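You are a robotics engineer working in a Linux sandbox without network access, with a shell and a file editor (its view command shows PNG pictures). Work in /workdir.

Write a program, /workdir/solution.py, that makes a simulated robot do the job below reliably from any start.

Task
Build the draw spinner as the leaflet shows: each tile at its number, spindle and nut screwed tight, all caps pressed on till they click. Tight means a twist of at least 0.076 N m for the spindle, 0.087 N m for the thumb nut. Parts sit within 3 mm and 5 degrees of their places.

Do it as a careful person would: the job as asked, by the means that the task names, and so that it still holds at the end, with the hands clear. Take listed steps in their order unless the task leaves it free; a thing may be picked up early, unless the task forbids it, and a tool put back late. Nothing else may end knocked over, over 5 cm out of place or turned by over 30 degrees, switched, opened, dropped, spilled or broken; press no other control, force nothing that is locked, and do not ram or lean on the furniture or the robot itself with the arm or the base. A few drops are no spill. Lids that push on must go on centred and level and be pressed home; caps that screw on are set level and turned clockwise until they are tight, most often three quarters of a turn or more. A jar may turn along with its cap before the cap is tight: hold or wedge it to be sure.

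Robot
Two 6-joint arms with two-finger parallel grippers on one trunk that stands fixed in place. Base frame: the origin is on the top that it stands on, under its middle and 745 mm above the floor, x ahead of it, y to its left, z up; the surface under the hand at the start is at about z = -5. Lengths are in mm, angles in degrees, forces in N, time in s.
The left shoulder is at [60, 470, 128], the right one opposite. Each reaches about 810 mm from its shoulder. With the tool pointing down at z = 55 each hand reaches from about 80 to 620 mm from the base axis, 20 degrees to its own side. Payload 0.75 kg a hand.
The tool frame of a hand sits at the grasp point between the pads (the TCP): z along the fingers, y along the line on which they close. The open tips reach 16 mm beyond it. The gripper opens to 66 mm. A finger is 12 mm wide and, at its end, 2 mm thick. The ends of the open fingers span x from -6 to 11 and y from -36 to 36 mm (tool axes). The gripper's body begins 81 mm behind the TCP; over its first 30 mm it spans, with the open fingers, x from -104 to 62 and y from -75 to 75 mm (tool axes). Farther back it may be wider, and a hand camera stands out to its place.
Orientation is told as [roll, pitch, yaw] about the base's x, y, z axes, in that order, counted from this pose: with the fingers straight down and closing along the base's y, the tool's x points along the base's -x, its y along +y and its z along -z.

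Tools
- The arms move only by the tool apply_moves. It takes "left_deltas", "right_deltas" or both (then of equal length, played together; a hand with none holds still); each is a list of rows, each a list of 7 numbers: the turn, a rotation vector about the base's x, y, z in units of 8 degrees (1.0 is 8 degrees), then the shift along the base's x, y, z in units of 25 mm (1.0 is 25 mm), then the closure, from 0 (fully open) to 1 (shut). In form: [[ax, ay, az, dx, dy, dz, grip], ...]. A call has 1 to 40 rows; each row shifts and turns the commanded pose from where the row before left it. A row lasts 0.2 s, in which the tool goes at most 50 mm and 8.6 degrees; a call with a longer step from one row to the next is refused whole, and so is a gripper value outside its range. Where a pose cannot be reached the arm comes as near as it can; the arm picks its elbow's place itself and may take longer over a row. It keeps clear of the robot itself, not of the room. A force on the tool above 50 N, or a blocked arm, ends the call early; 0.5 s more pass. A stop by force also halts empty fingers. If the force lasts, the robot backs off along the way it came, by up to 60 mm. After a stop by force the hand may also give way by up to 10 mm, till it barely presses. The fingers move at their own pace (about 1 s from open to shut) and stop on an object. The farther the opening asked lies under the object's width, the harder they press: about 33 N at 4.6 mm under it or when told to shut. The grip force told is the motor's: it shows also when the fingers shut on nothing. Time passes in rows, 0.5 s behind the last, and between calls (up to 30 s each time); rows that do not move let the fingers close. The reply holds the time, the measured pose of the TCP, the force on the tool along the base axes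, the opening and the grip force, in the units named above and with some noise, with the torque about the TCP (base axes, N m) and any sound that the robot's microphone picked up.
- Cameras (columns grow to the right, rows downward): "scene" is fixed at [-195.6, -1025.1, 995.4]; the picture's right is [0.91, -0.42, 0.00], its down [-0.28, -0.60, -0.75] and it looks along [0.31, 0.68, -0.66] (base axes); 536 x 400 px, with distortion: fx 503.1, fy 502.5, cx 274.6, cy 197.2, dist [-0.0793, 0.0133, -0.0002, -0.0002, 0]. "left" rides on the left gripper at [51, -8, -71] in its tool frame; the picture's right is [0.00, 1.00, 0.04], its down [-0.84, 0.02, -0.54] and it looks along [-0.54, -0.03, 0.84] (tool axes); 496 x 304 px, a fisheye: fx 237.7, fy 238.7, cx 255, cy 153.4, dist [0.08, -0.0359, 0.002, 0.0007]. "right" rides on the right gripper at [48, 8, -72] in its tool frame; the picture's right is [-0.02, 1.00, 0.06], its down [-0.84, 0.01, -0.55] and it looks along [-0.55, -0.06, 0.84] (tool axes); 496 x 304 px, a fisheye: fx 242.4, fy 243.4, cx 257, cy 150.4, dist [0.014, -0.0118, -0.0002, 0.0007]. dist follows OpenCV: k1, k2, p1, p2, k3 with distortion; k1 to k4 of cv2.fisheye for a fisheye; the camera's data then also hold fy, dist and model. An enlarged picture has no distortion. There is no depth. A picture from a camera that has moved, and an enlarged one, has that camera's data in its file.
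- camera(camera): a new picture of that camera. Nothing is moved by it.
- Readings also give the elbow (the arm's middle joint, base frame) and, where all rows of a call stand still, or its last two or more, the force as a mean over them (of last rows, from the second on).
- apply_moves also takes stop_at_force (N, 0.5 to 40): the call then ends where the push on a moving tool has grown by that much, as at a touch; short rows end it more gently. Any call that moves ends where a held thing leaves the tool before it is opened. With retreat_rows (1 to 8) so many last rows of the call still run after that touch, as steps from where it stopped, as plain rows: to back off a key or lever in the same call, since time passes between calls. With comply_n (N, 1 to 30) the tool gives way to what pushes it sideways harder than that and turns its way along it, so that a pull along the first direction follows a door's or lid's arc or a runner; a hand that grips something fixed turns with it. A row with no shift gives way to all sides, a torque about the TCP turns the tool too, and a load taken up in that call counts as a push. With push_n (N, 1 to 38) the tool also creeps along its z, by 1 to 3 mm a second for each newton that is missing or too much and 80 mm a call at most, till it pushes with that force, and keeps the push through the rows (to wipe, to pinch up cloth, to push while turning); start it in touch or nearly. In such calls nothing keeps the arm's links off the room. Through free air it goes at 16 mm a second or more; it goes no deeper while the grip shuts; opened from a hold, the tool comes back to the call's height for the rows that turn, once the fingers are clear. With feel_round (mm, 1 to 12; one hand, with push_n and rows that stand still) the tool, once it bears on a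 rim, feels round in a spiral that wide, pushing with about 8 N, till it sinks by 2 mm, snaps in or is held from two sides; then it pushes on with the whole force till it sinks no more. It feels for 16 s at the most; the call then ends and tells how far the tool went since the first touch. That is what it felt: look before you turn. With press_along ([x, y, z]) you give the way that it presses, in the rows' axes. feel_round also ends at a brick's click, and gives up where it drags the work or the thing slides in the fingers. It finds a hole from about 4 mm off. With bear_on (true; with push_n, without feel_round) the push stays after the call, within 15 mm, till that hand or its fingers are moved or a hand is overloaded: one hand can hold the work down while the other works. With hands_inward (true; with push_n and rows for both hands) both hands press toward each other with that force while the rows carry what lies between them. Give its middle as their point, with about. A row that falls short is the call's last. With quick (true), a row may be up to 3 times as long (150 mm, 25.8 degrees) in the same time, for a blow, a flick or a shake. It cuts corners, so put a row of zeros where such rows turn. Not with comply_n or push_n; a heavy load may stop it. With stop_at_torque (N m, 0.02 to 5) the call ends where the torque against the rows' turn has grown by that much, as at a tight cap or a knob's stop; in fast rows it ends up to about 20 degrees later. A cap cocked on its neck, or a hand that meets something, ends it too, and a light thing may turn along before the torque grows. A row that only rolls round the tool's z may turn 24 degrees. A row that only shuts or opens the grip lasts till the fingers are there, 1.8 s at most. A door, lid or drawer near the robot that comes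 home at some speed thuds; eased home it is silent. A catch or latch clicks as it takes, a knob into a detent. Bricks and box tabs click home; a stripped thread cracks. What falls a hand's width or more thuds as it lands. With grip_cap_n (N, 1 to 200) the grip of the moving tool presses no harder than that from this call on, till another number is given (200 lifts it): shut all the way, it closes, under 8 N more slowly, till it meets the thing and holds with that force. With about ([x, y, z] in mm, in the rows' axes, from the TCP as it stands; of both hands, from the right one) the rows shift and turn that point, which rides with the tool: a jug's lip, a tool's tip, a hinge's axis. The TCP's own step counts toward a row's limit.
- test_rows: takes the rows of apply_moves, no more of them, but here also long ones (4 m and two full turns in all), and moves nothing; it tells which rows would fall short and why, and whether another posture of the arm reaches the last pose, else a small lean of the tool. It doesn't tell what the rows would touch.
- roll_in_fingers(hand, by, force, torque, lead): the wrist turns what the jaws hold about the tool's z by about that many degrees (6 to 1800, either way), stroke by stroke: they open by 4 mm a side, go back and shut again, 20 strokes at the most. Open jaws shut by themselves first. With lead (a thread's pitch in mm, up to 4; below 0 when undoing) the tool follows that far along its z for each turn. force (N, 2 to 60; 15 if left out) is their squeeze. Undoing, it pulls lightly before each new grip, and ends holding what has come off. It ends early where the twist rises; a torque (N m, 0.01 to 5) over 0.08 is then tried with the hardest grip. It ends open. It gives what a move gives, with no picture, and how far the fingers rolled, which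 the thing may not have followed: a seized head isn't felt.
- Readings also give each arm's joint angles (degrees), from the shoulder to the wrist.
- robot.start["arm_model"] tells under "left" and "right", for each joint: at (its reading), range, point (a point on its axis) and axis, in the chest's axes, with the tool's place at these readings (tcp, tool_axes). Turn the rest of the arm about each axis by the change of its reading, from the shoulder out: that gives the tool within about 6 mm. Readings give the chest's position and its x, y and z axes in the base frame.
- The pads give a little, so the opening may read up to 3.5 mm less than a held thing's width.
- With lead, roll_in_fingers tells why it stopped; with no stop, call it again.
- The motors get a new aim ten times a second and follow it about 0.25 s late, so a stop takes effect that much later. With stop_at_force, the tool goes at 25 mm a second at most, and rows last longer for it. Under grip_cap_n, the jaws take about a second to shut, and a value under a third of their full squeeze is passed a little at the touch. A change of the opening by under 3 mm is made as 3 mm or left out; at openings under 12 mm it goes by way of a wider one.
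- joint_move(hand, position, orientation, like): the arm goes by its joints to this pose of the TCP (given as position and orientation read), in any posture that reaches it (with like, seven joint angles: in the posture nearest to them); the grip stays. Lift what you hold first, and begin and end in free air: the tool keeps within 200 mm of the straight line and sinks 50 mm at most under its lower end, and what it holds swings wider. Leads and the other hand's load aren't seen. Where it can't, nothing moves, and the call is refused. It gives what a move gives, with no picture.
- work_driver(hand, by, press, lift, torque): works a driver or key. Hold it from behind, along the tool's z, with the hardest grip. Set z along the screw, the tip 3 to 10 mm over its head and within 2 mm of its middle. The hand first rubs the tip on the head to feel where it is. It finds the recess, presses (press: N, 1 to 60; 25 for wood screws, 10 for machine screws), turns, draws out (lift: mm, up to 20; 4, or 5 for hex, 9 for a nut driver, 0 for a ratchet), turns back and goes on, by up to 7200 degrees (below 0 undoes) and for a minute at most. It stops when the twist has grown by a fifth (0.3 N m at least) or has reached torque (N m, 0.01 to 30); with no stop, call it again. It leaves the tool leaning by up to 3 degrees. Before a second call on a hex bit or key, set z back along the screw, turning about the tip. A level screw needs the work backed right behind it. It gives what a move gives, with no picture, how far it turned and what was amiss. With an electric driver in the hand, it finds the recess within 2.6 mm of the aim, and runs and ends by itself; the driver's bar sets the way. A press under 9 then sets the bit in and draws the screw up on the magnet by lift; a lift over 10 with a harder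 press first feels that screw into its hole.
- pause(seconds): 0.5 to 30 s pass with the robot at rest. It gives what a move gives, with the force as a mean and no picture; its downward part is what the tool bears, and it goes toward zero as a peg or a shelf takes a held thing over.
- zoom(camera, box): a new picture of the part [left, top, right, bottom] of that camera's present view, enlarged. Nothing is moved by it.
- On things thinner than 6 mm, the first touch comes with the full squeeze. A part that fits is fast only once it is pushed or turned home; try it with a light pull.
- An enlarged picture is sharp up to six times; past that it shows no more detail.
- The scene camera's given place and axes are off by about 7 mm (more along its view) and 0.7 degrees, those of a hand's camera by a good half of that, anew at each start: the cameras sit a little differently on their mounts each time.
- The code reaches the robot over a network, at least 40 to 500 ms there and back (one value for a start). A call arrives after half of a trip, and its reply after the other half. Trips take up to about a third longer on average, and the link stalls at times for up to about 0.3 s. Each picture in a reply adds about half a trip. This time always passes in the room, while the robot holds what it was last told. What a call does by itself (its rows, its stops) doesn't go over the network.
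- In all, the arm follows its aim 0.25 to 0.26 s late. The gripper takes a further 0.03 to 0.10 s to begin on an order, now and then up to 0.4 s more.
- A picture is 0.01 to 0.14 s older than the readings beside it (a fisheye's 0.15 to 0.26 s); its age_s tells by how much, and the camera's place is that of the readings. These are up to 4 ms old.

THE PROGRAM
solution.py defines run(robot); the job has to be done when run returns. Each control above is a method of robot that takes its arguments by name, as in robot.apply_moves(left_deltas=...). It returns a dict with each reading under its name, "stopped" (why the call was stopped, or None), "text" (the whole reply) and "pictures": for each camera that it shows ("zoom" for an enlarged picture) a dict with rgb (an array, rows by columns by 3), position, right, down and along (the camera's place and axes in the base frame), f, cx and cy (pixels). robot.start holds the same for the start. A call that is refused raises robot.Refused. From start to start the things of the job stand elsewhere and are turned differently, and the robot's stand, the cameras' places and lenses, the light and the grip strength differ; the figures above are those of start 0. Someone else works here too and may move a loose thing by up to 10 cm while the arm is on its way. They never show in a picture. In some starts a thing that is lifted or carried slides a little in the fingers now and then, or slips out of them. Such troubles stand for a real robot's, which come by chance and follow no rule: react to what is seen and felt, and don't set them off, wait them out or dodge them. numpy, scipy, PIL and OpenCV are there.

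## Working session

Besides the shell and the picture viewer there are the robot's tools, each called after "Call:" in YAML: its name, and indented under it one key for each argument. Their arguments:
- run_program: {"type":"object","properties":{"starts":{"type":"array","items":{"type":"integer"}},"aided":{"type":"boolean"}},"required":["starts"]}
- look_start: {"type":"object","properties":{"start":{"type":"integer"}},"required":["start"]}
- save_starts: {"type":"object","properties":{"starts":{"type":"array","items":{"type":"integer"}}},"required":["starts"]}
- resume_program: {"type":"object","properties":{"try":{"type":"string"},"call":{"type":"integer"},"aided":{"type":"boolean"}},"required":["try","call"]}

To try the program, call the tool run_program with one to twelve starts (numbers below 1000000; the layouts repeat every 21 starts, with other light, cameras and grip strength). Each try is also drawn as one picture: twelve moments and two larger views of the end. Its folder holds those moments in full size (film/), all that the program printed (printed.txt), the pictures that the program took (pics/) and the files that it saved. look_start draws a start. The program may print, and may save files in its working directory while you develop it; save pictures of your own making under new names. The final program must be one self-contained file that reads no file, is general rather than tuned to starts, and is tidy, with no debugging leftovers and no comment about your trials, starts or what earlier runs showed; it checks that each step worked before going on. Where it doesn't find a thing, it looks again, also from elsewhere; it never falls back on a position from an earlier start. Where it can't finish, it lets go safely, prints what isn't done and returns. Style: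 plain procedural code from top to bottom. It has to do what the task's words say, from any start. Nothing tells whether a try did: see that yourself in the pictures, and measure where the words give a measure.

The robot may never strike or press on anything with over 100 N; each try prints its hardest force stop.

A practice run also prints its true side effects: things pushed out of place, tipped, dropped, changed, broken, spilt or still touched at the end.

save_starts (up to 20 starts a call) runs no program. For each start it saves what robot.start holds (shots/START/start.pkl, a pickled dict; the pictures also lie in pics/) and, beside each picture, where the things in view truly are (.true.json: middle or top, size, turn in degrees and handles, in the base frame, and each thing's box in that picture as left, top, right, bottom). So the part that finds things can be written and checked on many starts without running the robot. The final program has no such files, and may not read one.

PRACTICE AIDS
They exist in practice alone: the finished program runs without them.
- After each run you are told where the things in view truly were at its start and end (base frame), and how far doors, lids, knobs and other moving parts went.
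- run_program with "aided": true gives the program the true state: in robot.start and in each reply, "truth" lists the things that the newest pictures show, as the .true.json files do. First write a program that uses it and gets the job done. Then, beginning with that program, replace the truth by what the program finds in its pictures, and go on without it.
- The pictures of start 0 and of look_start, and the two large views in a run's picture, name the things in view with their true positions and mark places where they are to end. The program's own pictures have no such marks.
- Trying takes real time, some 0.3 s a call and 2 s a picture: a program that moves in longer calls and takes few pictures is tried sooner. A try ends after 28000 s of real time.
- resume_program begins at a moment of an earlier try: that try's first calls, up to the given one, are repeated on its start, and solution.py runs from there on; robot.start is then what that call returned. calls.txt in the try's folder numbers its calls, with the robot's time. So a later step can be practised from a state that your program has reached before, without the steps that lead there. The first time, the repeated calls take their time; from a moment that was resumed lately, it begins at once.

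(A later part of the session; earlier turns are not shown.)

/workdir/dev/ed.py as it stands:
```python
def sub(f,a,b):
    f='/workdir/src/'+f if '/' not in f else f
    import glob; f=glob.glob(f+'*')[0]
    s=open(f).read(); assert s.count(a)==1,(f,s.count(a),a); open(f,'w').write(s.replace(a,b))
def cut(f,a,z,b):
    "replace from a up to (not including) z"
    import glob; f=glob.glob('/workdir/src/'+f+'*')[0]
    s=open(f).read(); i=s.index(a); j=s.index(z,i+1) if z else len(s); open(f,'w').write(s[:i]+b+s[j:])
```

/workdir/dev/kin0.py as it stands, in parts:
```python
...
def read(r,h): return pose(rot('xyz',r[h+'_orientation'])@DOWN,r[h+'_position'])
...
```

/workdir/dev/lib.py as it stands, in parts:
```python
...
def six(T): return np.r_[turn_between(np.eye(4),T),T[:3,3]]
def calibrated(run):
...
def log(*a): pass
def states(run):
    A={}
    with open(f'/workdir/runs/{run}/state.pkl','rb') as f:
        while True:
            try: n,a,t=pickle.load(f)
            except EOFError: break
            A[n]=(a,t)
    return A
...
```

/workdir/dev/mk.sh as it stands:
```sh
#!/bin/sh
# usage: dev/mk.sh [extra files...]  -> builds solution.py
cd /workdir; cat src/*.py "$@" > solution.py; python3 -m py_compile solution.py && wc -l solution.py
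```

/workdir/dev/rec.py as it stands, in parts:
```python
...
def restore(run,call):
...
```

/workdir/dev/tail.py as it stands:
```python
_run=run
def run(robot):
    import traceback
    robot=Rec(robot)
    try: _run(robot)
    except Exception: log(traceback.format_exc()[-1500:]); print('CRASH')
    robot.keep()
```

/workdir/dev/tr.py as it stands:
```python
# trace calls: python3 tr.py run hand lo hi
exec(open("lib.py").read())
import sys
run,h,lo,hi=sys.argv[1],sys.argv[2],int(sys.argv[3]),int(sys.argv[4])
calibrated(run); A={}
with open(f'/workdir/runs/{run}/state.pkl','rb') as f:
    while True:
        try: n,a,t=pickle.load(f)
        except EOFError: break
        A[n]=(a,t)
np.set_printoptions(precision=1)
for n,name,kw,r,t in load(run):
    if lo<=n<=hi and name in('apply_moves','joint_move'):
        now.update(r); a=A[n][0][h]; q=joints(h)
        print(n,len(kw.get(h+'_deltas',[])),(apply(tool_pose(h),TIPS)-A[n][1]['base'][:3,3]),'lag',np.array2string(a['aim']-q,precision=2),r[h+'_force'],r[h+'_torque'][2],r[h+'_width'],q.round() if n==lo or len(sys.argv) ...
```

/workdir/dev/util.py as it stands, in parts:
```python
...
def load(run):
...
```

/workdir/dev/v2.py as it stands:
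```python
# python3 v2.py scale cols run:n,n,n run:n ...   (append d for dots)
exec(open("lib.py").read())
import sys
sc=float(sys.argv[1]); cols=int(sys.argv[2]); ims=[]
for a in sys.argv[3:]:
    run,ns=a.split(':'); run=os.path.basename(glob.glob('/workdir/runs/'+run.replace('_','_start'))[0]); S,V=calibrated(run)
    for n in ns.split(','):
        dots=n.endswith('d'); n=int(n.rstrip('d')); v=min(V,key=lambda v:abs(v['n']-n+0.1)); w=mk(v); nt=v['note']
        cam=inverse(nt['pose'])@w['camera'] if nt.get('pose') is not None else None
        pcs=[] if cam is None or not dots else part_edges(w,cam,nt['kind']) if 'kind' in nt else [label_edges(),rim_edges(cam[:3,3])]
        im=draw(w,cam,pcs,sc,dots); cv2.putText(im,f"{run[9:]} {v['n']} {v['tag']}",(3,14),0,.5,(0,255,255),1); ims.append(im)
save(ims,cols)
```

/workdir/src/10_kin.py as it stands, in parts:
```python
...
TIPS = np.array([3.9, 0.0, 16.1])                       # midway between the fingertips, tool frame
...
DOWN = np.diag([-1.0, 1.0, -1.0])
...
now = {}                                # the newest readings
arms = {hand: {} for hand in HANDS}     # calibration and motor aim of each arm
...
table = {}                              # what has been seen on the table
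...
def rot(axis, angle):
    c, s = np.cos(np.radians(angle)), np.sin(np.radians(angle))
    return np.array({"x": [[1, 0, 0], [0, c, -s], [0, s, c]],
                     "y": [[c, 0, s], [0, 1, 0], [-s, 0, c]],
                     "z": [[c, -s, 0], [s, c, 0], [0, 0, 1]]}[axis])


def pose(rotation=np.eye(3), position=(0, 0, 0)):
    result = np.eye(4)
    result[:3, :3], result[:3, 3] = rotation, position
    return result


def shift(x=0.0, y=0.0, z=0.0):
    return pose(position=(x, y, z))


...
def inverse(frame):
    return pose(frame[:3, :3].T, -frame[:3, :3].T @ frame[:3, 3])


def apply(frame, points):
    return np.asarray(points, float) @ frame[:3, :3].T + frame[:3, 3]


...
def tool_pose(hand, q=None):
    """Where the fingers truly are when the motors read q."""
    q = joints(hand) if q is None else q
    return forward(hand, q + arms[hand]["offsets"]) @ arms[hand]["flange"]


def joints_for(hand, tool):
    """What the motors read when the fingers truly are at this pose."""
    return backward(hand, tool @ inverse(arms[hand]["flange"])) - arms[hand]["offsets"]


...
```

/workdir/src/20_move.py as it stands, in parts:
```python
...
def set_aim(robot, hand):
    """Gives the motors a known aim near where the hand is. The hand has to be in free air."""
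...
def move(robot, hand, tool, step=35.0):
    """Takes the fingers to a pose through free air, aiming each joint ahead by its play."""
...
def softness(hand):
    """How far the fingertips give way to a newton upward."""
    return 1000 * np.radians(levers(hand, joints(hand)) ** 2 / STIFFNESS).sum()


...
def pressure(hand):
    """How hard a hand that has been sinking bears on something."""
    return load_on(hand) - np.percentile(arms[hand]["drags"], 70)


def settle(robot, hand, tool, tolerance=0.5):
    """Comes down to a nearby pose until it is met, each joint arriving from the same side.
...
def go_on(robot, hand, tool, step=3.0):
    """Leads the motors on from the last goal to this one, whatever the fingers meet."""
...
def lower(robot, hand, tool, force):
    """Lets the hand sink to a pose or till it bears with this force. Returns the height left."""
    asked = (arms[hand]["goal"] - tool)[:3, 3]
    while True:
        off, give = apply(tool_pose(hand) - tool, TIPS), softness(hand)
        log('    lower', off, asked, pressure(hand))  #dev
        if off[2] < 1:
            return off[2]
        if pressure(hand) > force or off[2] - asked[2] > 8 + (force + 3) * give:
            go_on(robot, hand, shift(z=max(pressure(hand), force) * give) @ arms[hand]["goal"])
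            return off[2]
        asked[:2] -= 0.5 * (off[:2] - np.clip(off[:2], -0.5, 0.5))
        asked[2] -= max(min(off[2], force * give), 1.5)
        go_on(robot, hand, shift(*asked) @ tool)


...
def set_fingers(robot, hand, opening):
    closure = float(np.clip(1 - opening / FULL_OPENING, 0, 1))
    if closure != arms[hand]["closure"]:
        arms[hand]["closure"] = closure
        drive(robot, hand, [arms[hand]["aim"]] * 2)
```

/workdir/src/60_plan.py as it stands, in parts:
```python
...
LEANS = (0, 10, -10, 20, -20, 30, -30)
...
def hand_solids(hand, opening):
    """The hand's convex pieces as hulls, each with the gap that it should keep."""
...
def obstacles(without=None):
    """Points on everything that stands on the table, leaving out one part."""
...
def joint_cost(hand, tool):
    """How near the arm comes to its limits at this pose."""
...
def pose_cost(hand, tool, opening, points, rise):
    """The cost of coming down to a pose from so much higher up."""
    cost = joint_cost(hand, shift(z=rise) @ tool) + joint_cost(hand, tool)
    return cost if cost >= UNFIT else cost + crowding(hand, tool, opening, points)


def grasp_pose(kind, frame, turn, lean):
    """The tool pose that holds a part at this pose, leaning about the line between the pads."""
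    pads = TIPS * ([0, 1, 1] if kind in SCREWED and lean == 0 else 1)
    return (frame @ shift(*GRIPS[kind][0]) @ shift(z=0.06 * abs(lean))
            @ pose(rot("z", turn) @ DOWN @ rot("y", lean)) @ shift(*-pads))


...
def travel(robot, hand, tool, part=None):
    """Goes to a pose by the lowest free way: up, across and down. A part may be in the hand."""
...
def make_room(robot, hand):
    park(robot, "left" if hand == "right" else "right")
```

```bash
cd /workdir; awk '$1>=620 && $1<=753' runs/034_start54/log.txt | grep -v settle | cut -c1-170 | tail -52; cd dev; python3 tr.py 034_start54 right 722 737 | cut -c1-170
```

```text
659  shut 9.8 33.4 [-0.2  0.9  0.2 -1.  -0.2  0.8] 0.64 0.68
664  held 9.8 [ 0.1 -0.2  0.3  1.   0.  -1.6] 0.37 0.81 0.76
665     lower [-1.  -0.1 15.8] [ 0.  0. 16.] 0.09
666     lower [-0.7  0.3 13.7] [ 0.2  0.  13.7] 0.15
667     lower [-0.8  0.2 11.5] [ 0.4  0.  11.3] -0.16
668     lower [-0.7  0.6  8.5] [0.5 0.  9. ] 0.41
669     lower [-0.3  0.6  6.2] [ 0.6 -0.   6.7] 0.17
670     lower [ 0.1 -0.2  4.3] [ 0.6 -0.1  4.4] 0.54
671     lower [ 0.1 -0.2  4.2] [ 0.6 -0.1  2. ] 3.84
672  down lying spindle [   0.1    0.2  -29.9  397.9 -368.8   -0.8] -1.14
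674 PLAN lying spindle None right 14.65 14.65 lean 36 spindle [ 397.9 -368.8   -1.1] [ 443.  -403.9    1.2]
678  close [ 0.   0.  -1.3  0.3  2.2 -1.2] 0.44 1.0
680     lower [ 0.1 -0.8 17.5] [ 0.  0. 18.] 0.93
681     lower [ 0.1 -0.9  9.8] [0.  0.2 9.9] 0.06
682     lower [ 0.  -0.7  2.1] [0.  0.4 1.9] 1.8
683     lower [-0.1 -0.4 -0.3] [ 0.   0.5 -0.2] 0.68
683  at [-0.1 -0.4 -0.2]
685  shut 10.1 33.0 [ 0.6  0.1  0.6  0.3 -0.8 -0. ] 0.36 0.77
690  held 10.1 [ 0.1 -1.4  0.7 -0.1  0.   1.1] 0.45 0.66 0.62
691     lower [-1.2  0.6 15.4] [ 0.  0. 16.] -0.25
692     lower [-1.6 -0.4  7.9] [ 0.4 -0.1 10. ] -1.21
693     lower [-1.4 -0.1  3. ] [ 0.9 -0.1  4.1] -0.44
694     lower [-0.4 -0.3  3. ] [ 1.3 -0.1  1.1] 3.63
695  down spindle [  -0.6    0.1  -60.3  434.1 -390.8   -2.1] -1.14
697 PLAN spindle None right 0.0 0.0 lean 0 None [ 434.1 -390.8   -1.1] [350.2 -82.7  30.9]
700  close [ 0.  -0.1  0.   0.3  0.1 -0.3] 0.57 1.0
702     lower [-0.7 -0.7 17. ] [ 0.  0. 18.] 0.28
703     lower [-0.8 -0.7 12.8] [ 0.1  0.1 12.9] 1.24
704     lower [-0.4 -0.4  7.5] [0.2 0.2 7.8] 0.25
705     lower [-0.  -0.5  3.4] [0.2 0.2 2.7] 1.5
706     lower [-0.5 -0.4 -0.1] [ 0.2  0.2 -0.7] 1.73
706  at [-0.5 -0.4 -0.1]
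708  shut 25.0 33.0 [ 0.5 -0.1 -0.   0.1 -0.9  0.3] 0.71 0.63
713  held 25.0 [-0. -0.  0.  0. -0.  0.] 0.67 0.72 0.69
714  base [-0.1  0.1 -0.  -0.  -0.2  0.1] [83 85 63 63]
721  over [ 0.4  0.2 -0.2] 1.34
721     lower [0.4 0.2 6.3] [0.  0.  6.5] -0.32
722     lower [ 0.1 -0.3  4.5] [0.  0.  3.4] -0.24
723     lower [0.1 0.1 1.7] [0.  0.  0.3] 0.19
724     lower [0.1 0.1 1.7] [ 0.   0.  -1.3] 3.22
725     lower [0.1 0.1 2.2] [0.  0.  3.5] -1.57
726     lower [0.1 0.1 2.2] [0.  0.  1.3] 1.67
727     lower [0.1 0.1 2.2] [ 0.   0.  -0.8] 1.05
728     lower [0.1 0.1 2.1] [ 0.  0. -3.] 9.21
729  ON [ 0.  -0.3  1.9] [-1.4, -2.7, -3.5]
729  ON [ 0.  -0.3  1.9] [-1.4, -2.7, -3.5]
730   stroke 319.63 0.12 [-1.2, -1.4, -1.7] 25.0 [-2.  -2.1 33. ]
735   regrip [-12.2   7.4   5.8] [-6.4  7.7  7.6]
737 TROUBLE the fingers lost the spindle [([8.0, -4.7, 16.1], 76.0, 87)]
745  base [-0.1  0.1 -0.1  0.4  0.   0.4] [95 96 62 63]
750   regrip [ 0.7 -0.2  9.7] [ 3.8  0.5 10.4]
752 TROUBLE the fingers lost the spindle [([7.1, -8.8, 16.1], 80.0, 87)]
722 3 [ 3.1  1.6 17.7] lag [ 0.11 -0.43  0.44  0.07 -0.19  0.25] [1.3, 0.4, 2.1] 0.06 25.0 [  53.   50.   70.    1.   70. -160.] [-0.   0.2 -0.  -0.1 -0.1  0. ]
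723 3 [ 3.1  2.  14.9] lag [ 0.1  -0.47  0.42  0.01 -0.09  0.28] [1.1, 2.4, 2.3] 0.1 25.0  
724 2 [ 3.1  2.  14.9] lag [ 0.1  -0.59  0.56  0.01 -0.34  0.28] [1.5, 2.4, 5.3] 0.13 25.0  
725 3 [ 3.1  2.  14.9] lag [ 0.1  -0.29  0.2   0.01  0.32  0.28] [0.7, -0.3, 0.9] 0.06 25.0  
726 2 [ 3.1  2.  14.9] lag [ 0.1  -0.44  0.38  0.01 -0.01  0.28] [0.4, 1.1, 4.0] 0.05 25.0  
727 2 [ 3.1  2.  14.9] lag [ 0.1  -0.59  0.56  0.01 -0.34  0.28] [-2.6, -1.9, 4.0] 0.1 25.0  
728 2 [ 3.1  2.  14.8] lag [ 0.1  -0.74  0.72  0.01 -0.66  0.28] [2.6, 2.3, 11.2] 0.07 25.0  
729 6 [ 3.   1.6 16.1] lag [ 0.11  0.09 -0.08  0.04  0.75  0.27] [-1.4, -2.7, -3.5] 0.05 25.0  
730 33 [-0.9  1.6 16.9] lag [ 0.06  0.1   0.11 -0.03 -0.09  0.42] [-1.2, -1.4, -1.7] 0.12 25.0  
731 3 [-0.6  2.  16.9] lag [ 0.09  0.12  0.14 -0.07 -0.01  0.26] [0.6, 1.0, 0.3] 0.15 38.9  
732 2 [ 1.1  4.3 19.1] lag [-0.08 -0.33  0.12 -0.1  -0.33  0.21] [-6.5, -8.8, -0.7] 0.06 38.9  
733 15 [-9.4  9.6 19.6] lag [-1.37 -0.31  0.27 -1.01 -1.04 -0.5 ] [-7.7, -2.0, 5.8] -0.25 38.6  
734 9 [-3.2 10.2 21.5] lag [-1.03 -0.98  0.98 -0.33 -0.44 -0.09] [-2.2, 1.8, 10.5] -0.1 38.6  
735 2 [-3.3 10.1 21.5] lag [-0.04  0.17 -0.09 -0.12 -0.06  0.04] [-2.2, -3.4, -1.9] -0.09 38.9  
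736 3 [-3.5  9.9 21.9] lag [-0.03  0.15 -0.03 -0.16 -0.22  0.06] [-3.2, -5.1, -2.3] -0.02 0.0  
```

```bash
cd /workdir && grep -E "found|PLAN|BASE" runs/034_start53/log.txt | head -24| cut -c1-170; echo; awk '$1>=225 && $1<=325' runs/034_start46/log.txt | grep -vE "settle|lower" | cut -c1-170
```

```text
90 BASE [  0.    0.  169.7 345.8 -54.5  23. ]
90  found arrow None [263.7 324.1   6.8] 0.94
90  found tile 2 [358.8 174.5   4.8] 0.93
90  found tile 3 [391.5 300.9   3.9] 0.91
90  found stud cap None [ 231.6 -198.5    5. ] 0.9
90  found tile 5 [ 88.2 193.8   3.7] 0.9
90  found thumb nut None [ 332.4 -238.6    4.5] 0.86
90  found stud cap None [  54.1 -241.8    4.6] 0.86
90  found stud cap None [ 177.1 -307.6    4.4] 0.84
90  found tile 1 [465.6 168.5   4.3] 0.82
90  found stud cap None [ 299.  -466.1    4.5] 0.81
90  found tile 4 [ 534.  -270.4    4. ] 0.77
90  found end cap None [ 220.2 -417.5    5.2] 0.74
90  found spindle None [ 287.4 -252.4   42.2] 0.7
90  found spacer None [  49.5 -306.8    2.7] 0.68
90  found stud cap None [  82.4 -130.8    4.8] 0.68
90  found bearing None [ 271.9 -321.8    2.2] 0.64
90 PLAN tile 1 left 56.34 56.34 lean -10 None [453.5 175.6  -2.7] [267.1 -40.2  23. ]
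131 PLAN tile 2 left 58.64 58.64 lean 0 None [372.5 171.5  -2.2] [335.2  24.   23. ]
165 PLAN tile 3 left 98.82 98.82 lean -20 None [401.1 311.   -3.1] [418.4 -20.1  23. ]
200 PLAN tile 4 None 10000.0 10000.0 lean None None [ 527.2 -282.7   -3. ] [0. 0. 0.]
205 PLAN tile 4 None 10000.0 10000.0 lean None None [ 527.2 -282.7   -3. ] [0. 0. 0.]
210 PLAN tile 4 None 10000.0 10000.0 lean None None [ 527.2 -282.7   -3. ] [0. 0. 0.]
215 PLAN tile 4 None 10000.0 10000.0 lean None None [ 527.2 -282.7   -3. ] [0. 0. 0.]

225  over [-0.5 -0.2 -1.7] 1.39
233  ON [ 0.1 -0.1 -1.1] [-1.5, -1.0, 5.3]
233  ON [ 0.1 -0.1 -1.1] [-1.5, -1.0, 5.3]
236  after [-0.6 -0.5 -0.8] 0.73 1.0
237 DONE tile 3 426.8 [([-16.0, -4.8, 6.7], 139.0, 0)]
237 PLAN tile 4 left 87.8 87.8 lean 10 None [436.8 222.4  -3.4] [412.    3.9  22.3]
242  close [-0.1 -0.1 -0.   1.1  0.1  0.3] 0.94 1.0
251  at [-1.2 -0.5 -0.6]
253  shut 54.9 32.3 [-0.1 -0.5  0.3  1.5 -0.5  0.3] 0.93 0.85
259  held 54.9 [-0.  0.  0. -0. -0.  0.] 0.89 0.88 0.88
260  base [-0.1  0.   0.1  0.3  0.2  0. ] [33 33 33 33]
268  over [ 0.5 -0.5  2.2] 1.9
274  ON [ 0.7 -0.3 -1. ] [2.9, -5.2, 6.8]
274  ON [ 0.7 -0.3 -1. ] [2.9, -5.2, 6.8]
277  after [ 0.1 -1.1  0.4] 0.65 1.0
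278 DONE tile 4 500.8 [([-10.5, -3.0, 6.7], 67.0, 0)]
278 PLAN tile 5 left 83.84 83.84 lean 10 None [128.3 133.4  -3.6] [331.9 -45.8  22.3]
283  close [ 0.  -0.  -0.  -0.2 -0.9  0.4] 0.92 1.0
292  at [ 0.5 -0.9  0.7]
294 TROUBLE the fingers missed the tile [([-73.0, -190.8, -18.3], 124.0, 0)]
302 search left [126.9  80.  207.3]
302  found tile 5 [145.5  41.5   3.6] 0.86
302 PLAN tile 5 right 57.41 57.41 lean 0 None [157.   49.5  -3.4] [331.9 -45.8  22.3]
307  close [ 0.  -0.1 -0.2  0.1  0.8  1. ] 0.86 1.0
311  at [ 0.4 -0.7 -0.3]
313  shut 54.9 32.7 [ 0.  -0.3 -0.   0.2  0.2 -0.1] 0.79 0.85
319  held 54.9 [ 0. -0.  0. -0.  0. -0.] 0.78 0.77 0.76
320  base [-0.   0.  -0.   0.4 -0.2 -0.1] [20 21 11 11]
```

```bash
cd /workdir && python3 - <<'EOF'
import glob,re
for f in sorted(glob.glob('runs/02[0-8]_*/log.txt')+glob.glob('runs/03[3-9]_*/log.txt')):
    tot=0;out=[];on=''; zs=[]
    for l in open(f):
        w=l.split()
        if len(w)<2: continue
        if w[1]=='stroke': tot+=float(w[2]); zs.append(l.strip().rstrip(']').split()[-1])
        if w[1]=='ON': on=l[l.index('['):l.index(']')+1]
        if w[1]=='DONE' and tot: print(f[5:16],w[2],round(tot),on,' '.join(zs)); tot=0; zs=[]
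EOF
cd dev; python3 v2.py 0.55 4 034_54:708d,713d,714,745
```

```text
Traceback (most recent call last):
  File "<stdin>", line 7, in <module>
ValueError: could not convert string to float: '[-0.4'
```

View /workdir/dev/out/a.png

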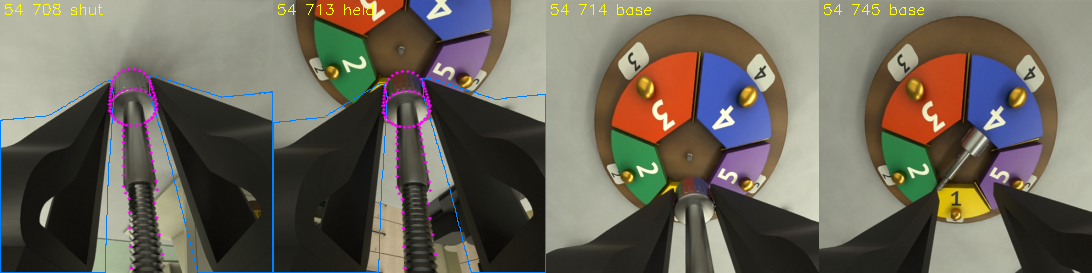

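```bash
cd /workdir && cat > dev/sc.py <<'EOF'
import glob,re,sys
for f in sorted(g for a in sys.argv[1:] for g in glob.glob(f'/workdir/runs/{a}_*/log.txt')):
    tot=0;out=[];on=''; zs=[]
    for l in open(f):
        w=l.split()
        if len(w)<2: continue
        if w[1]=='stroke': tot+=float(w[2]); zs.append(l.strip().rstrip(']').split()[-1])
        if w[1]=='ON': on=l[l.index('['):l.index(']')+1]
        if w[1]=='DONE' and tot: print(f[14:25],w[2],round(tot),on,' '.join(zs)); tot=0; zs=[]
EOF
python3 dev/sc.py 026 028 033 034
```

```text
026_start42 spindle 2165 [-1.  -0.4  0.4] 28. 30.5 27.5 26.8 25.9 25. 23.9
026_start43 spindle 2164 [ 0.2 -0.2  0.8] 29.9 29.1 28.5 27.7 24.9 24.8 22.8
026_start43 thumb 2164 [-0.2  0.1  0.2] 89.4 88.8 88.5 87.2 84.4 84.1 85.
026_start44 spindle 2164 [-0.9 -1.3  0.4] 34. 28.6 28. 28.1 27.1 25.6 25.1
026_start44 thumb 2156 [-0.4 -0.6  0.3] 88. 84.5 84.9 82.8 83.4 83.2 80.4
026_start47 spindle 2174 [0.3 1.3 0.1] 29.1 30.2 28.7 26.8 24.6 24.3 23.3
026_start47 thumb 2323 [-0.3  1.2  2.6] 90.4 86.1 87.6 85.8 84.2 84.3 83.1 84.9
026_start48 spindle 2170 [-0.5 -0.6 -0.1] 30.6 29.8 28.7 28. 27.2 25.2 25.3
026_start48 thumb 2144 [ 0.1 -0.2 -0. ] 88.1 89.7 89.2 88.1 86. 85.3 84.4
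026_start50 spindle 2161 [-0.5  0.2  1. ] 28.5 29.3 28. 29.8 25.8 25.9 24.2
026_start50 thumb 2165 [ 0.3 -0.1 -0.4] 89.7 87.5 89.5 87.7 83.2 81.8 83.2
028_start50 spindle 2164 [-0.4 -0.4 -0. ] 30.7 27.9 29.1 26.4 25.3 24.9 24.1
028_start50 thumb 2167 [ 0.5  0.1 -0. ] 88.2 88.1 87.7 85.8 84.4 84.6 83.
033_start42 spindle 2163 [-0.2  0.1 -0.1] 28.3 30.2 29. 28. 27.1 24. 25.2
033_start42 thumb 2160 [-0.8  0.1 -0.3] 90.4 88.9 87.7 86.8 85.9 84.9 84.9
033_start45 spindle 2172 [ 0.5 -1.8  0.5] 28.4 29.7 29.5 27.2 27.7 24.6 23.1
033_start45 thumb 2466 [-0.9  1.   1.5] 93.1 88. 87.9 86.2 84.7 83.8 84.3 83.7
034_start46 spindle 2169 [ 0.  -0.9  0.2] 32.5 30.6 27.1 26. 26.1 24.9 23.6
034_start46 thumb 2486 [-0.8  0.3  0.6] 97. 89.6 89.4 87.3 86.7 85.5 83.9 84.1
034_start49 spindle 2162 [ 0.3  0.1 -0.2] 30.2 31. 29.9 27.2 25.1 24.1 24.3
034_start49 thumb 2484 [-0.4 -0.4  1. ] 93.7 88.3 84.7 81.3 81. 80.7 83.3 79.3
034_start51 spindle 2199 [-0.2 -0.4  0.4] 31.5 30.1 28.6 27.7 26.5 26.2 23.7
034_start51 thumb 2138 [-0.1 -0.3  0.3] 90. 88.3 87.3 86.3 85.1 84.3 83.4
034_start52 spindle 2170 [-0.4 -0.1  0.1] 29.3 29.6 29.5 27.6 26.7 25. 24.5
034_start52 thumb 2472 [-0.  -1.   0.6] 92.4 87.5 88.1 87.2 85.5 83.7 84.7 85.
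```

```bash
cd /workdir/dev && cat ../src/47* && cat > t1.py <<'EOF'
exec(open("lib.py").read())
np.set_printoptions(precision=1,suppress=True,linewidth=200)
run='034_start53'; calibrated(run); A=states(run); table.update(A[200][1])
print(six(table['leaflet']))
part=[p for p in table['parts'] if p.get('number')==4][0]; pts=obstacles(without=part)
for turn in (90,270):
  for lean in LEANS+(40,-40):
    t=grasp_pose('tile',part['pose'],turn,lean); near=apply(inverse(t),pts); out=[]
    for hull,w in hand_solids('right',66):
        g=(near@hull.equations[:,:3].T+hull.equations[:,3]).max(1); out.append(g.min())
    print(turn,lean,round(joint_cost('right',t)),joints_for('right',t).round(),np.array(out))
EOF
python3 t1.py
```

```text
# ---------------------------------------------------------------- the leaflet

LEAFLET = np.array([(0, -210, 0), (0, 210, 0), (300, 210, 0), (300, -210, 0)], float)
LEAFLET_SLOPE = 62
# The round drawings on it: middle and half axes, up the sheet and across it.
DRAWINGS = [(50, 26, 37, 55), (46, -129, 35, 35), (131, 52, 27, 40), (222, 152, 28, 45),
            (220, 52, 30, 39), (214, -50, 27, 39), (214, -152, 27, 39)]


def find_leaflet(views):
    """The pose in which the leaflet's drawings show darkest against the paper round them."""
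    ring = circle(1, 0, 10)[0]
    rims = [np.vstack([ring * [a * size, b * size, 0] + [x, y, 0] for x, y, a, b in DRAWINGS])
            for size in (0.8, 1.2)]
    feet = box(np.arange(280, 750, 6), np.arange(-400, 400, 6), [table["z"]])
    shades = [masked(view, np.log(view["rgb"][..., 2] + 0.03)) for view in views]
    best = (-np.inf, None)
    for angle in range(-24, 25, 3):
        stand, score = pose(rot("z", angle) @ rot("y", -LEAFLET_SLOPE)), 0
        for view, shade in zip(views, shades):
            inner, outer = (sample(shade, project(view, apply(stand, rim) + feet[:, None]))
                            for rim in rims)
            score = score + np.nan_to_num(np.tanh((outer - inner) / 0.4)).mean(1)
        if score.max() > best[0]:
            best = score.max(), shift(*feet[score.argmax()]) @ stand
    return best[1]


[ -4.9 -61.9  -8.1 550.   -4.   -2. ]
90 0 0 [23. 39. 61. -1. 70. 50.] [  5.8 -19.7  76.5  76.5  -9.9  27.3  34.8]
90 10 0 [20. 34. 51.  6. 81. 45.] [10.7 -7.9 76.5 76.5 -9.9 27.3 36.6]
90 -10 0 [ 27.  43.  69. -11.  61.  57.] [  3.3 -20.8  76.5  76.5  -9.9  28.4  34.8]
90 20 11 [17. 27. 40. 13. 93. 43.] [14.9  2.7 76.5 76.5 -9.9 27.3 37.2]
90 -20 0 [ 30.  46.  75. -23.  53.  68.] [ -2.8 -15.2  76.5  76.5  -7.5  41.4  34.8]
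90 30 78 [ 15.  17.  24.  19. 106.  43.] [23.1 16.8 76.5 76.5 -9.9 27.3 37.2]
90 -30 1 [ 34.  48.  81. -38.  49.  83.] [-2.3 -8.1 76.5 76.5 -5.1 55.5 34.4]
90 40 10000 [ 13.   3.   1.  29. 123.  49.] [30.1 28.9 76.5 76.5  3.2 34.  39.6]
90 -40 1 [ 37.  48.  86. -54.  48.  99.] [-2.7 -2.9 76.5 76.5  7.9 62.7 32.9]
270 0 2 [  24.   40.   63.   -2.   69. -129.] [ 76.5  76.5   3.4 -19.7  -9.9  27.3  39.8]
270 10 1 [  28.   44.   71.  -11.   59. -121.] [ 76.5  76.5  -2.1 -15.1  -9.9  28.4  37.4]
270 -10 2 [  21.   35.   54.    6.   79. -134.] [ 76.5  76.5   2.9 -21.1  -9.9  27.3  44.6]
270 20 1 [  31.   47.   77.  -24.   52. -110.] [76.5 76.5 -2.8 -9.5 -3.1 41.4 35. ]
270 -20 7 [  18.   29.   43.   13.   91. -137.] [ 76.5  76.5  10.6 -10.2  -9.9  27.3  55.7]
270 30 1 [ 35.  48.  83. -39.  48. -95.] [76.5 76.5 -2.3 -5.8  9.3 58.9 35. ]
270 -30 53 [  16.   20.   29.   19.  104. -137.] [76.5 76.5 16.5  3.8 -9.9 27.3 72.6]
270 40 1 [ 38.  47.  87. -55.  48. -78.] [76.5 75.6 -2.7  2.4 -4.1 58.9 32.6]
270 -40 10000 [  14.    4.    1.   29.  122. -130.] [76.5 76.5 25.1 16.5 -7.5 29.7 72.5]
```

View /workdir/runs/034_start53/film.png

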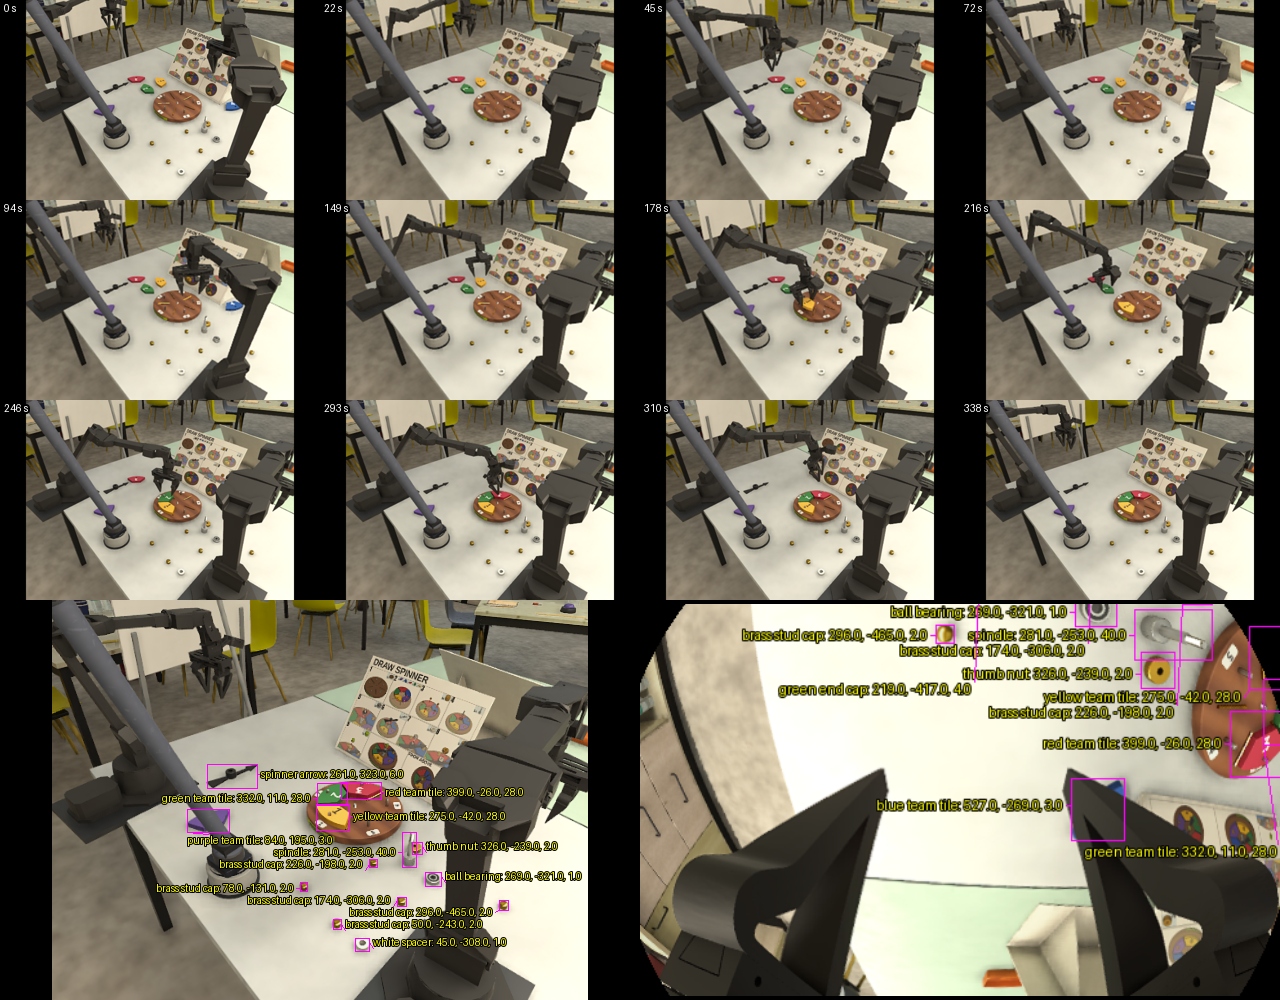

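```bash
cd /workdir/dev && python3 - <<'EOF'
from ed import *
sub('20','''shift(z=max(pressure(hand), force) * give)''','''shift(z=force * give)''')
EOF
cat > ex11.py <<'EOF'
def run(robot):
    set_up_resumed(robot)
    restore('034_start53',200)
    part=[p for p in table['parts'] if p.get('number')==4][0]; hand='right'
    set_aim(robot,'left'); set_aim(robot,'right'); make_room(robot,hand); set_fingers(robot,hand,0)
    top=apply(part['pose'],(-12,0,14))
    def where():
        return [(t['centre'],t['yaw']) for t in robot.camera(camera='right').get('truth') if 'blue' in t['name']]
    for force,d in ((2,(-10,-25)),(4,(-25,0)),(2,(-25,0))):
        tool=pose(rot('x',25)@rot('z',0)@DOWN,top)@shift(*-TIPS)
        log(pose_cost(hand,tool,0,obstacles(part),20))
        travel(robot,hand,shift(z=25)@tool); move(robot,hand,shift(z=10)@tool,15); settle(robot,hand,shift(z=5)@tool,1)
        lower(robot,hand,shift(z=-4)@tool,force); log(where())
        go_on(robot,hand,shift(z=-force*softness(hand))@arms[hand]['goal'])
        go_on(robot,hand,shift(*d)@arms[hand]['goal']); log(apply(tool_pose(hand),TIPS)-top,now[hand+'_force'],where())
        move(robot,hand,shift(z=25)@tool_pose(hand),10); w=where(); log(w)
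        top=np.r_[w[0][0][0]+5,w[0][0][1],top[2]]
def set_up_resumed(robot):
    now.update(robot.start)
EOF
./mk.sh dev/rec.py dev/ex11.py dev/tail.py
```

```text
1817 solution.py
```

Call:
resume_program:
  try: "034_start53"
  call: 200
  aided: true

```text
start 53: the program ran to its end; ended at 352 s after 44 calls; force stops 0; side effects: none; picture: runs/035_start53/film.png
truly, at the start (base frame, mm): yellow team tile middle [461.0, 167.0, 3.0], turned -120.0 degrees; green team tile middle [354.0, 173.0, 3.0], turned 78.0 degrees; red team tile middle [389.0, 299.0, 3.0], turned 136.0 degrees; blue team tile middle [527.0, -269.0, 3.0], turned -29.0 degrees; purple team tile middle [84.0, 195.0, 3.0], turned 161.0 degrees; ball bearing middle [269.0, -321.0, 1.0], turned -32.0 degrees; spinner arrow middle [261.0, 323.0, 6.0], turned -7.0 degrees; white spacer middle [45.0, -308.0, 1.0], turned 116.0 degrees; brass stud cap middle [226.0, -198.0, 2.0], turned 61.0 degrees; brass stud cap middle [296.0, -465.0, 2.0], turned 64.0 degrees; brass stud cap middle [50.0, -243.0, 2.0], turned -18.0 degrees; brass stud cap middle [174.0, -306.0, 2.0], turned -117.0 degrees; brass stud cap middle [78.0, -131.0, 2.0], turned 58.0 degrees; spindle middle [281.0, -253.0, 40.0], turned -76.0 degrees; thumb nut middle [326.0, -239.0, 2.0], turned -89.0 degrees; green end cap middle [219.0, -417.0, 4.0], turned 83.0 degrees
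truly, at the end (base frame, mm): yellow team tile middle [275.0, -42.0, 28.0], turned -99.0 degrees; green team tile middle [332.0, 11.0, 28.0], turned -172.0 degrees; red team tile middle [399.0, -26.0, 28.0], turned 116.0 degrees; blue team tile middle [479.0, -291.0, 3.0], turned -30.0 degrees; purple team tile middle [84.0, 195.0, 3.0], turned 161.0 degrees; ball bearing middle [269.0, -321.0, 1.0], turned -32.0 degrees; spinner arrow middle [261.0, 323.0, 6.0], turned -7.0 degrees; white spacer middle [45.0, -308.0, 1.0], turned 116.0 degrees; brass stud cap middle [226.0, -198.0, 2.0], turned 61.0 degrees; brass stud cap middle [296.0, -465.0, 2.0], turned 64.0 degrees; brass stud cap middle [50.0, -243.0, 2.0], turned -18.0 degrees; brass stud cap middle [174.0, -306.0, 2.0], turned -117.0 degrees; brass stud cap middle [78.0, -131.0, 2.0], turned 58.0 degrees; spindle middle [281.0, -253.0, 40.0], turned -76.0 degrees; thumb nut middle [326.0, -239.0, 2.0], turned -89.0 degrees; spinner base middle [340.0, -55.0, 19.0], turned -100.0 degrees
```

```bash
cd /workdir && grep -v settle runs/035*/log.txt | cut -c1-200
```

```text
204 14.88
209     lower [-0.5  0.   6.8] [0. 0. 9.] -1.6
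210     lower [0.1 0.2 5.9] [0.  0.  5.1] 2.16
212 [([527.0, -269.0, 3.0], -29.0)]
215 [ -9.2 -17.8   1.7] [10.2, 3.9, 5.9] [([518.0, -287.0, 3.0], -29.0)]
217 [([517.0, -288.0, 3.0], -28.0)]
217 0.0
221     lower [-0.3  0.2  8.6] [0. 0. 9.] -3.72
222     lower [1.7 1.  5.9] [0.  0.  1.5] 2.76
223     lower [2.9 2.2 5.7] [-0.6 -0.2 -4.4] 6.48
225 [([518.0, -286.0, 3.0], -28.0)]
228 [-15.5  -0.2   1.5] [10.8, 1.9, 11.2] [([501.0, -288.0, 3.0], -29.0)]
230 [([499.0, -289.0, 3.0], -29.0)]
230 0.0
234     lower [0.1 0.4 9.6] [0. 0. 9.] -0.84
235     lower [ 0.8 -0.   6.3] [0.  0.  5.4] -1.22
236     lower [1.4 0.6 5.8] [-0.1  0.   1.9] 1.66
237     lower [2.7 1.6 5.6] [-0.6 -0.1 -1.6] 7.52
239 [([501.0, -287.0, 3.0], -29.0)]
242 [-16.   -0.9   1.3] [9.1, 1.4, 10.0] [([482.0, -290.0, 3.0], -30.0)]
244 [([479.0, -291.0, 3.0], -30.0)]
```

```bash
cd /workdir/runs && grep -E -B3 "TROUBLE.*(left the tool|slipped)" 0[23]*/log.txt | grep -E "TROUBLE| shut| held [0-9]" | sed 's/stopped in row \([0-9]*\).*measured one/DROP row \1/' | cut -c1-170; grep -h TROUBLE 028_start42/log.txt | cut -c1-150 | head -3; ls ../shots | head -50 | tr '\n' ' '; python3 - <<'EOF'
import json,glob,collections
C=collections.Counter()
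for f in glob.glob('/workdir/shots/*/pics/*scene.true.json'):
    d=json.load(open(f)); d=d if isinstance(d,list) else d['things']
    for t in d: C[t['name'],t.get('tilt')]+=1
print(C)
EOF
```

```text
026_start47/log.txt-197  shut 55.0 32.7 [-0.1 -0.1 -0.1 -0.8  0.  -0.1] 0.89 0.86
026_start47/log.txt:200 TROUBLE the left arm was stopped: DROP row 2 [([-411.4, -68.9, -18.5], -36.0, 0)]
026_start47/log.txt-764  shut 28.8 33.0 [-0.1 -0.  -0.  -0.  -0.8 -0. ] 0.88 0.81
026_start47/log.txt:767 TROUBLE the right arm was stopped: DROP row 5 [([49.2, 279.2, -20.5], 170.0, 0)]
033_start42/log.txt-136  shut 55.0 33.1 [ 0.2 -0.2 -0.1  0.9  0.1  0.1] 0.81 0.87
033_start42/log.txt:139 TROUBLE the left arm was stopped: DROP row 3 [([333.2, -223.6, -17.4], -73.0, 0)]
033_start42/log.txt-159  shut 55.0 32.8 [ 0.2 -0.1  0.6  0.7 -0.1  0.1] 0.79 0.87
033_start42/log.txt:162 TROUBLE the left arm was stopped: DROP row 3 [([338.3, -215.9, -17.4], -60.0, 0)]
034_start52/log.txt-658  shut 10.3 32.7 [ 0.  -0.2  0.1  0.9 -0.5 -0.6] 0.54 0.78
034_start52/log.txt:661 TROUBLE the right arm was stopped: DROP row 3 [([23.8, 197.9, -14.0], -102.0, 98)]
034_start54/log.txt-185  shut 55.0 32.9 [ 0.3 -0.4  0.   0.  -0.3  0.4] 0.85 0.87
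034_start54/log.txt:189 TROUBLE the left arm was stopped: DROP row 5 [([51.4, 298.4, -16.9], 147.0, 0)]
034_start54/log.txt-634  shut 9.8 33.3 [ 0.2 -0.2  0.3  0.   0.7 -0.3] 0.54 0.76
034_start54/log.txt:637 TROUBLE the right arm was stopped: DROP row 4 [([-6.2, 195.5, -13.9], 141.0, 98)]
530 TROUBLE the stud cap is not at its place [([-1.8, -8.5, 24.7], 114.0, 47)]
614 TROUBLE the stud cap is not at its place [([-16.6, 3.1, 22.7], 165.0, 86)]
785 TROUBLE the stud cap cannot be found [([-36.5, 76.3, 22.7], -115.0, 90)]
0 1 10 11 12 13 14 15 16 17 18 19 2 20 3 4 5 6 7 8 9 Counter({('brass stud cap', 0): 104, ('yellow team tile', 0): 21, ('green team tile', 0): 21, ('red team tile', 0): 21, ('blue team tile', 0): 21, ('purple team tile', 0): 21, ('ball bearing', 0): 21, ('spinner arrow', 0): 21, ('white spacer', 0): 21, ('thumb nut', 0): 21, ('green end cap', 0): 21, ('spindle', 98): 16, ('spindle', 0): 5, ('spinner base', 0): 1})
```

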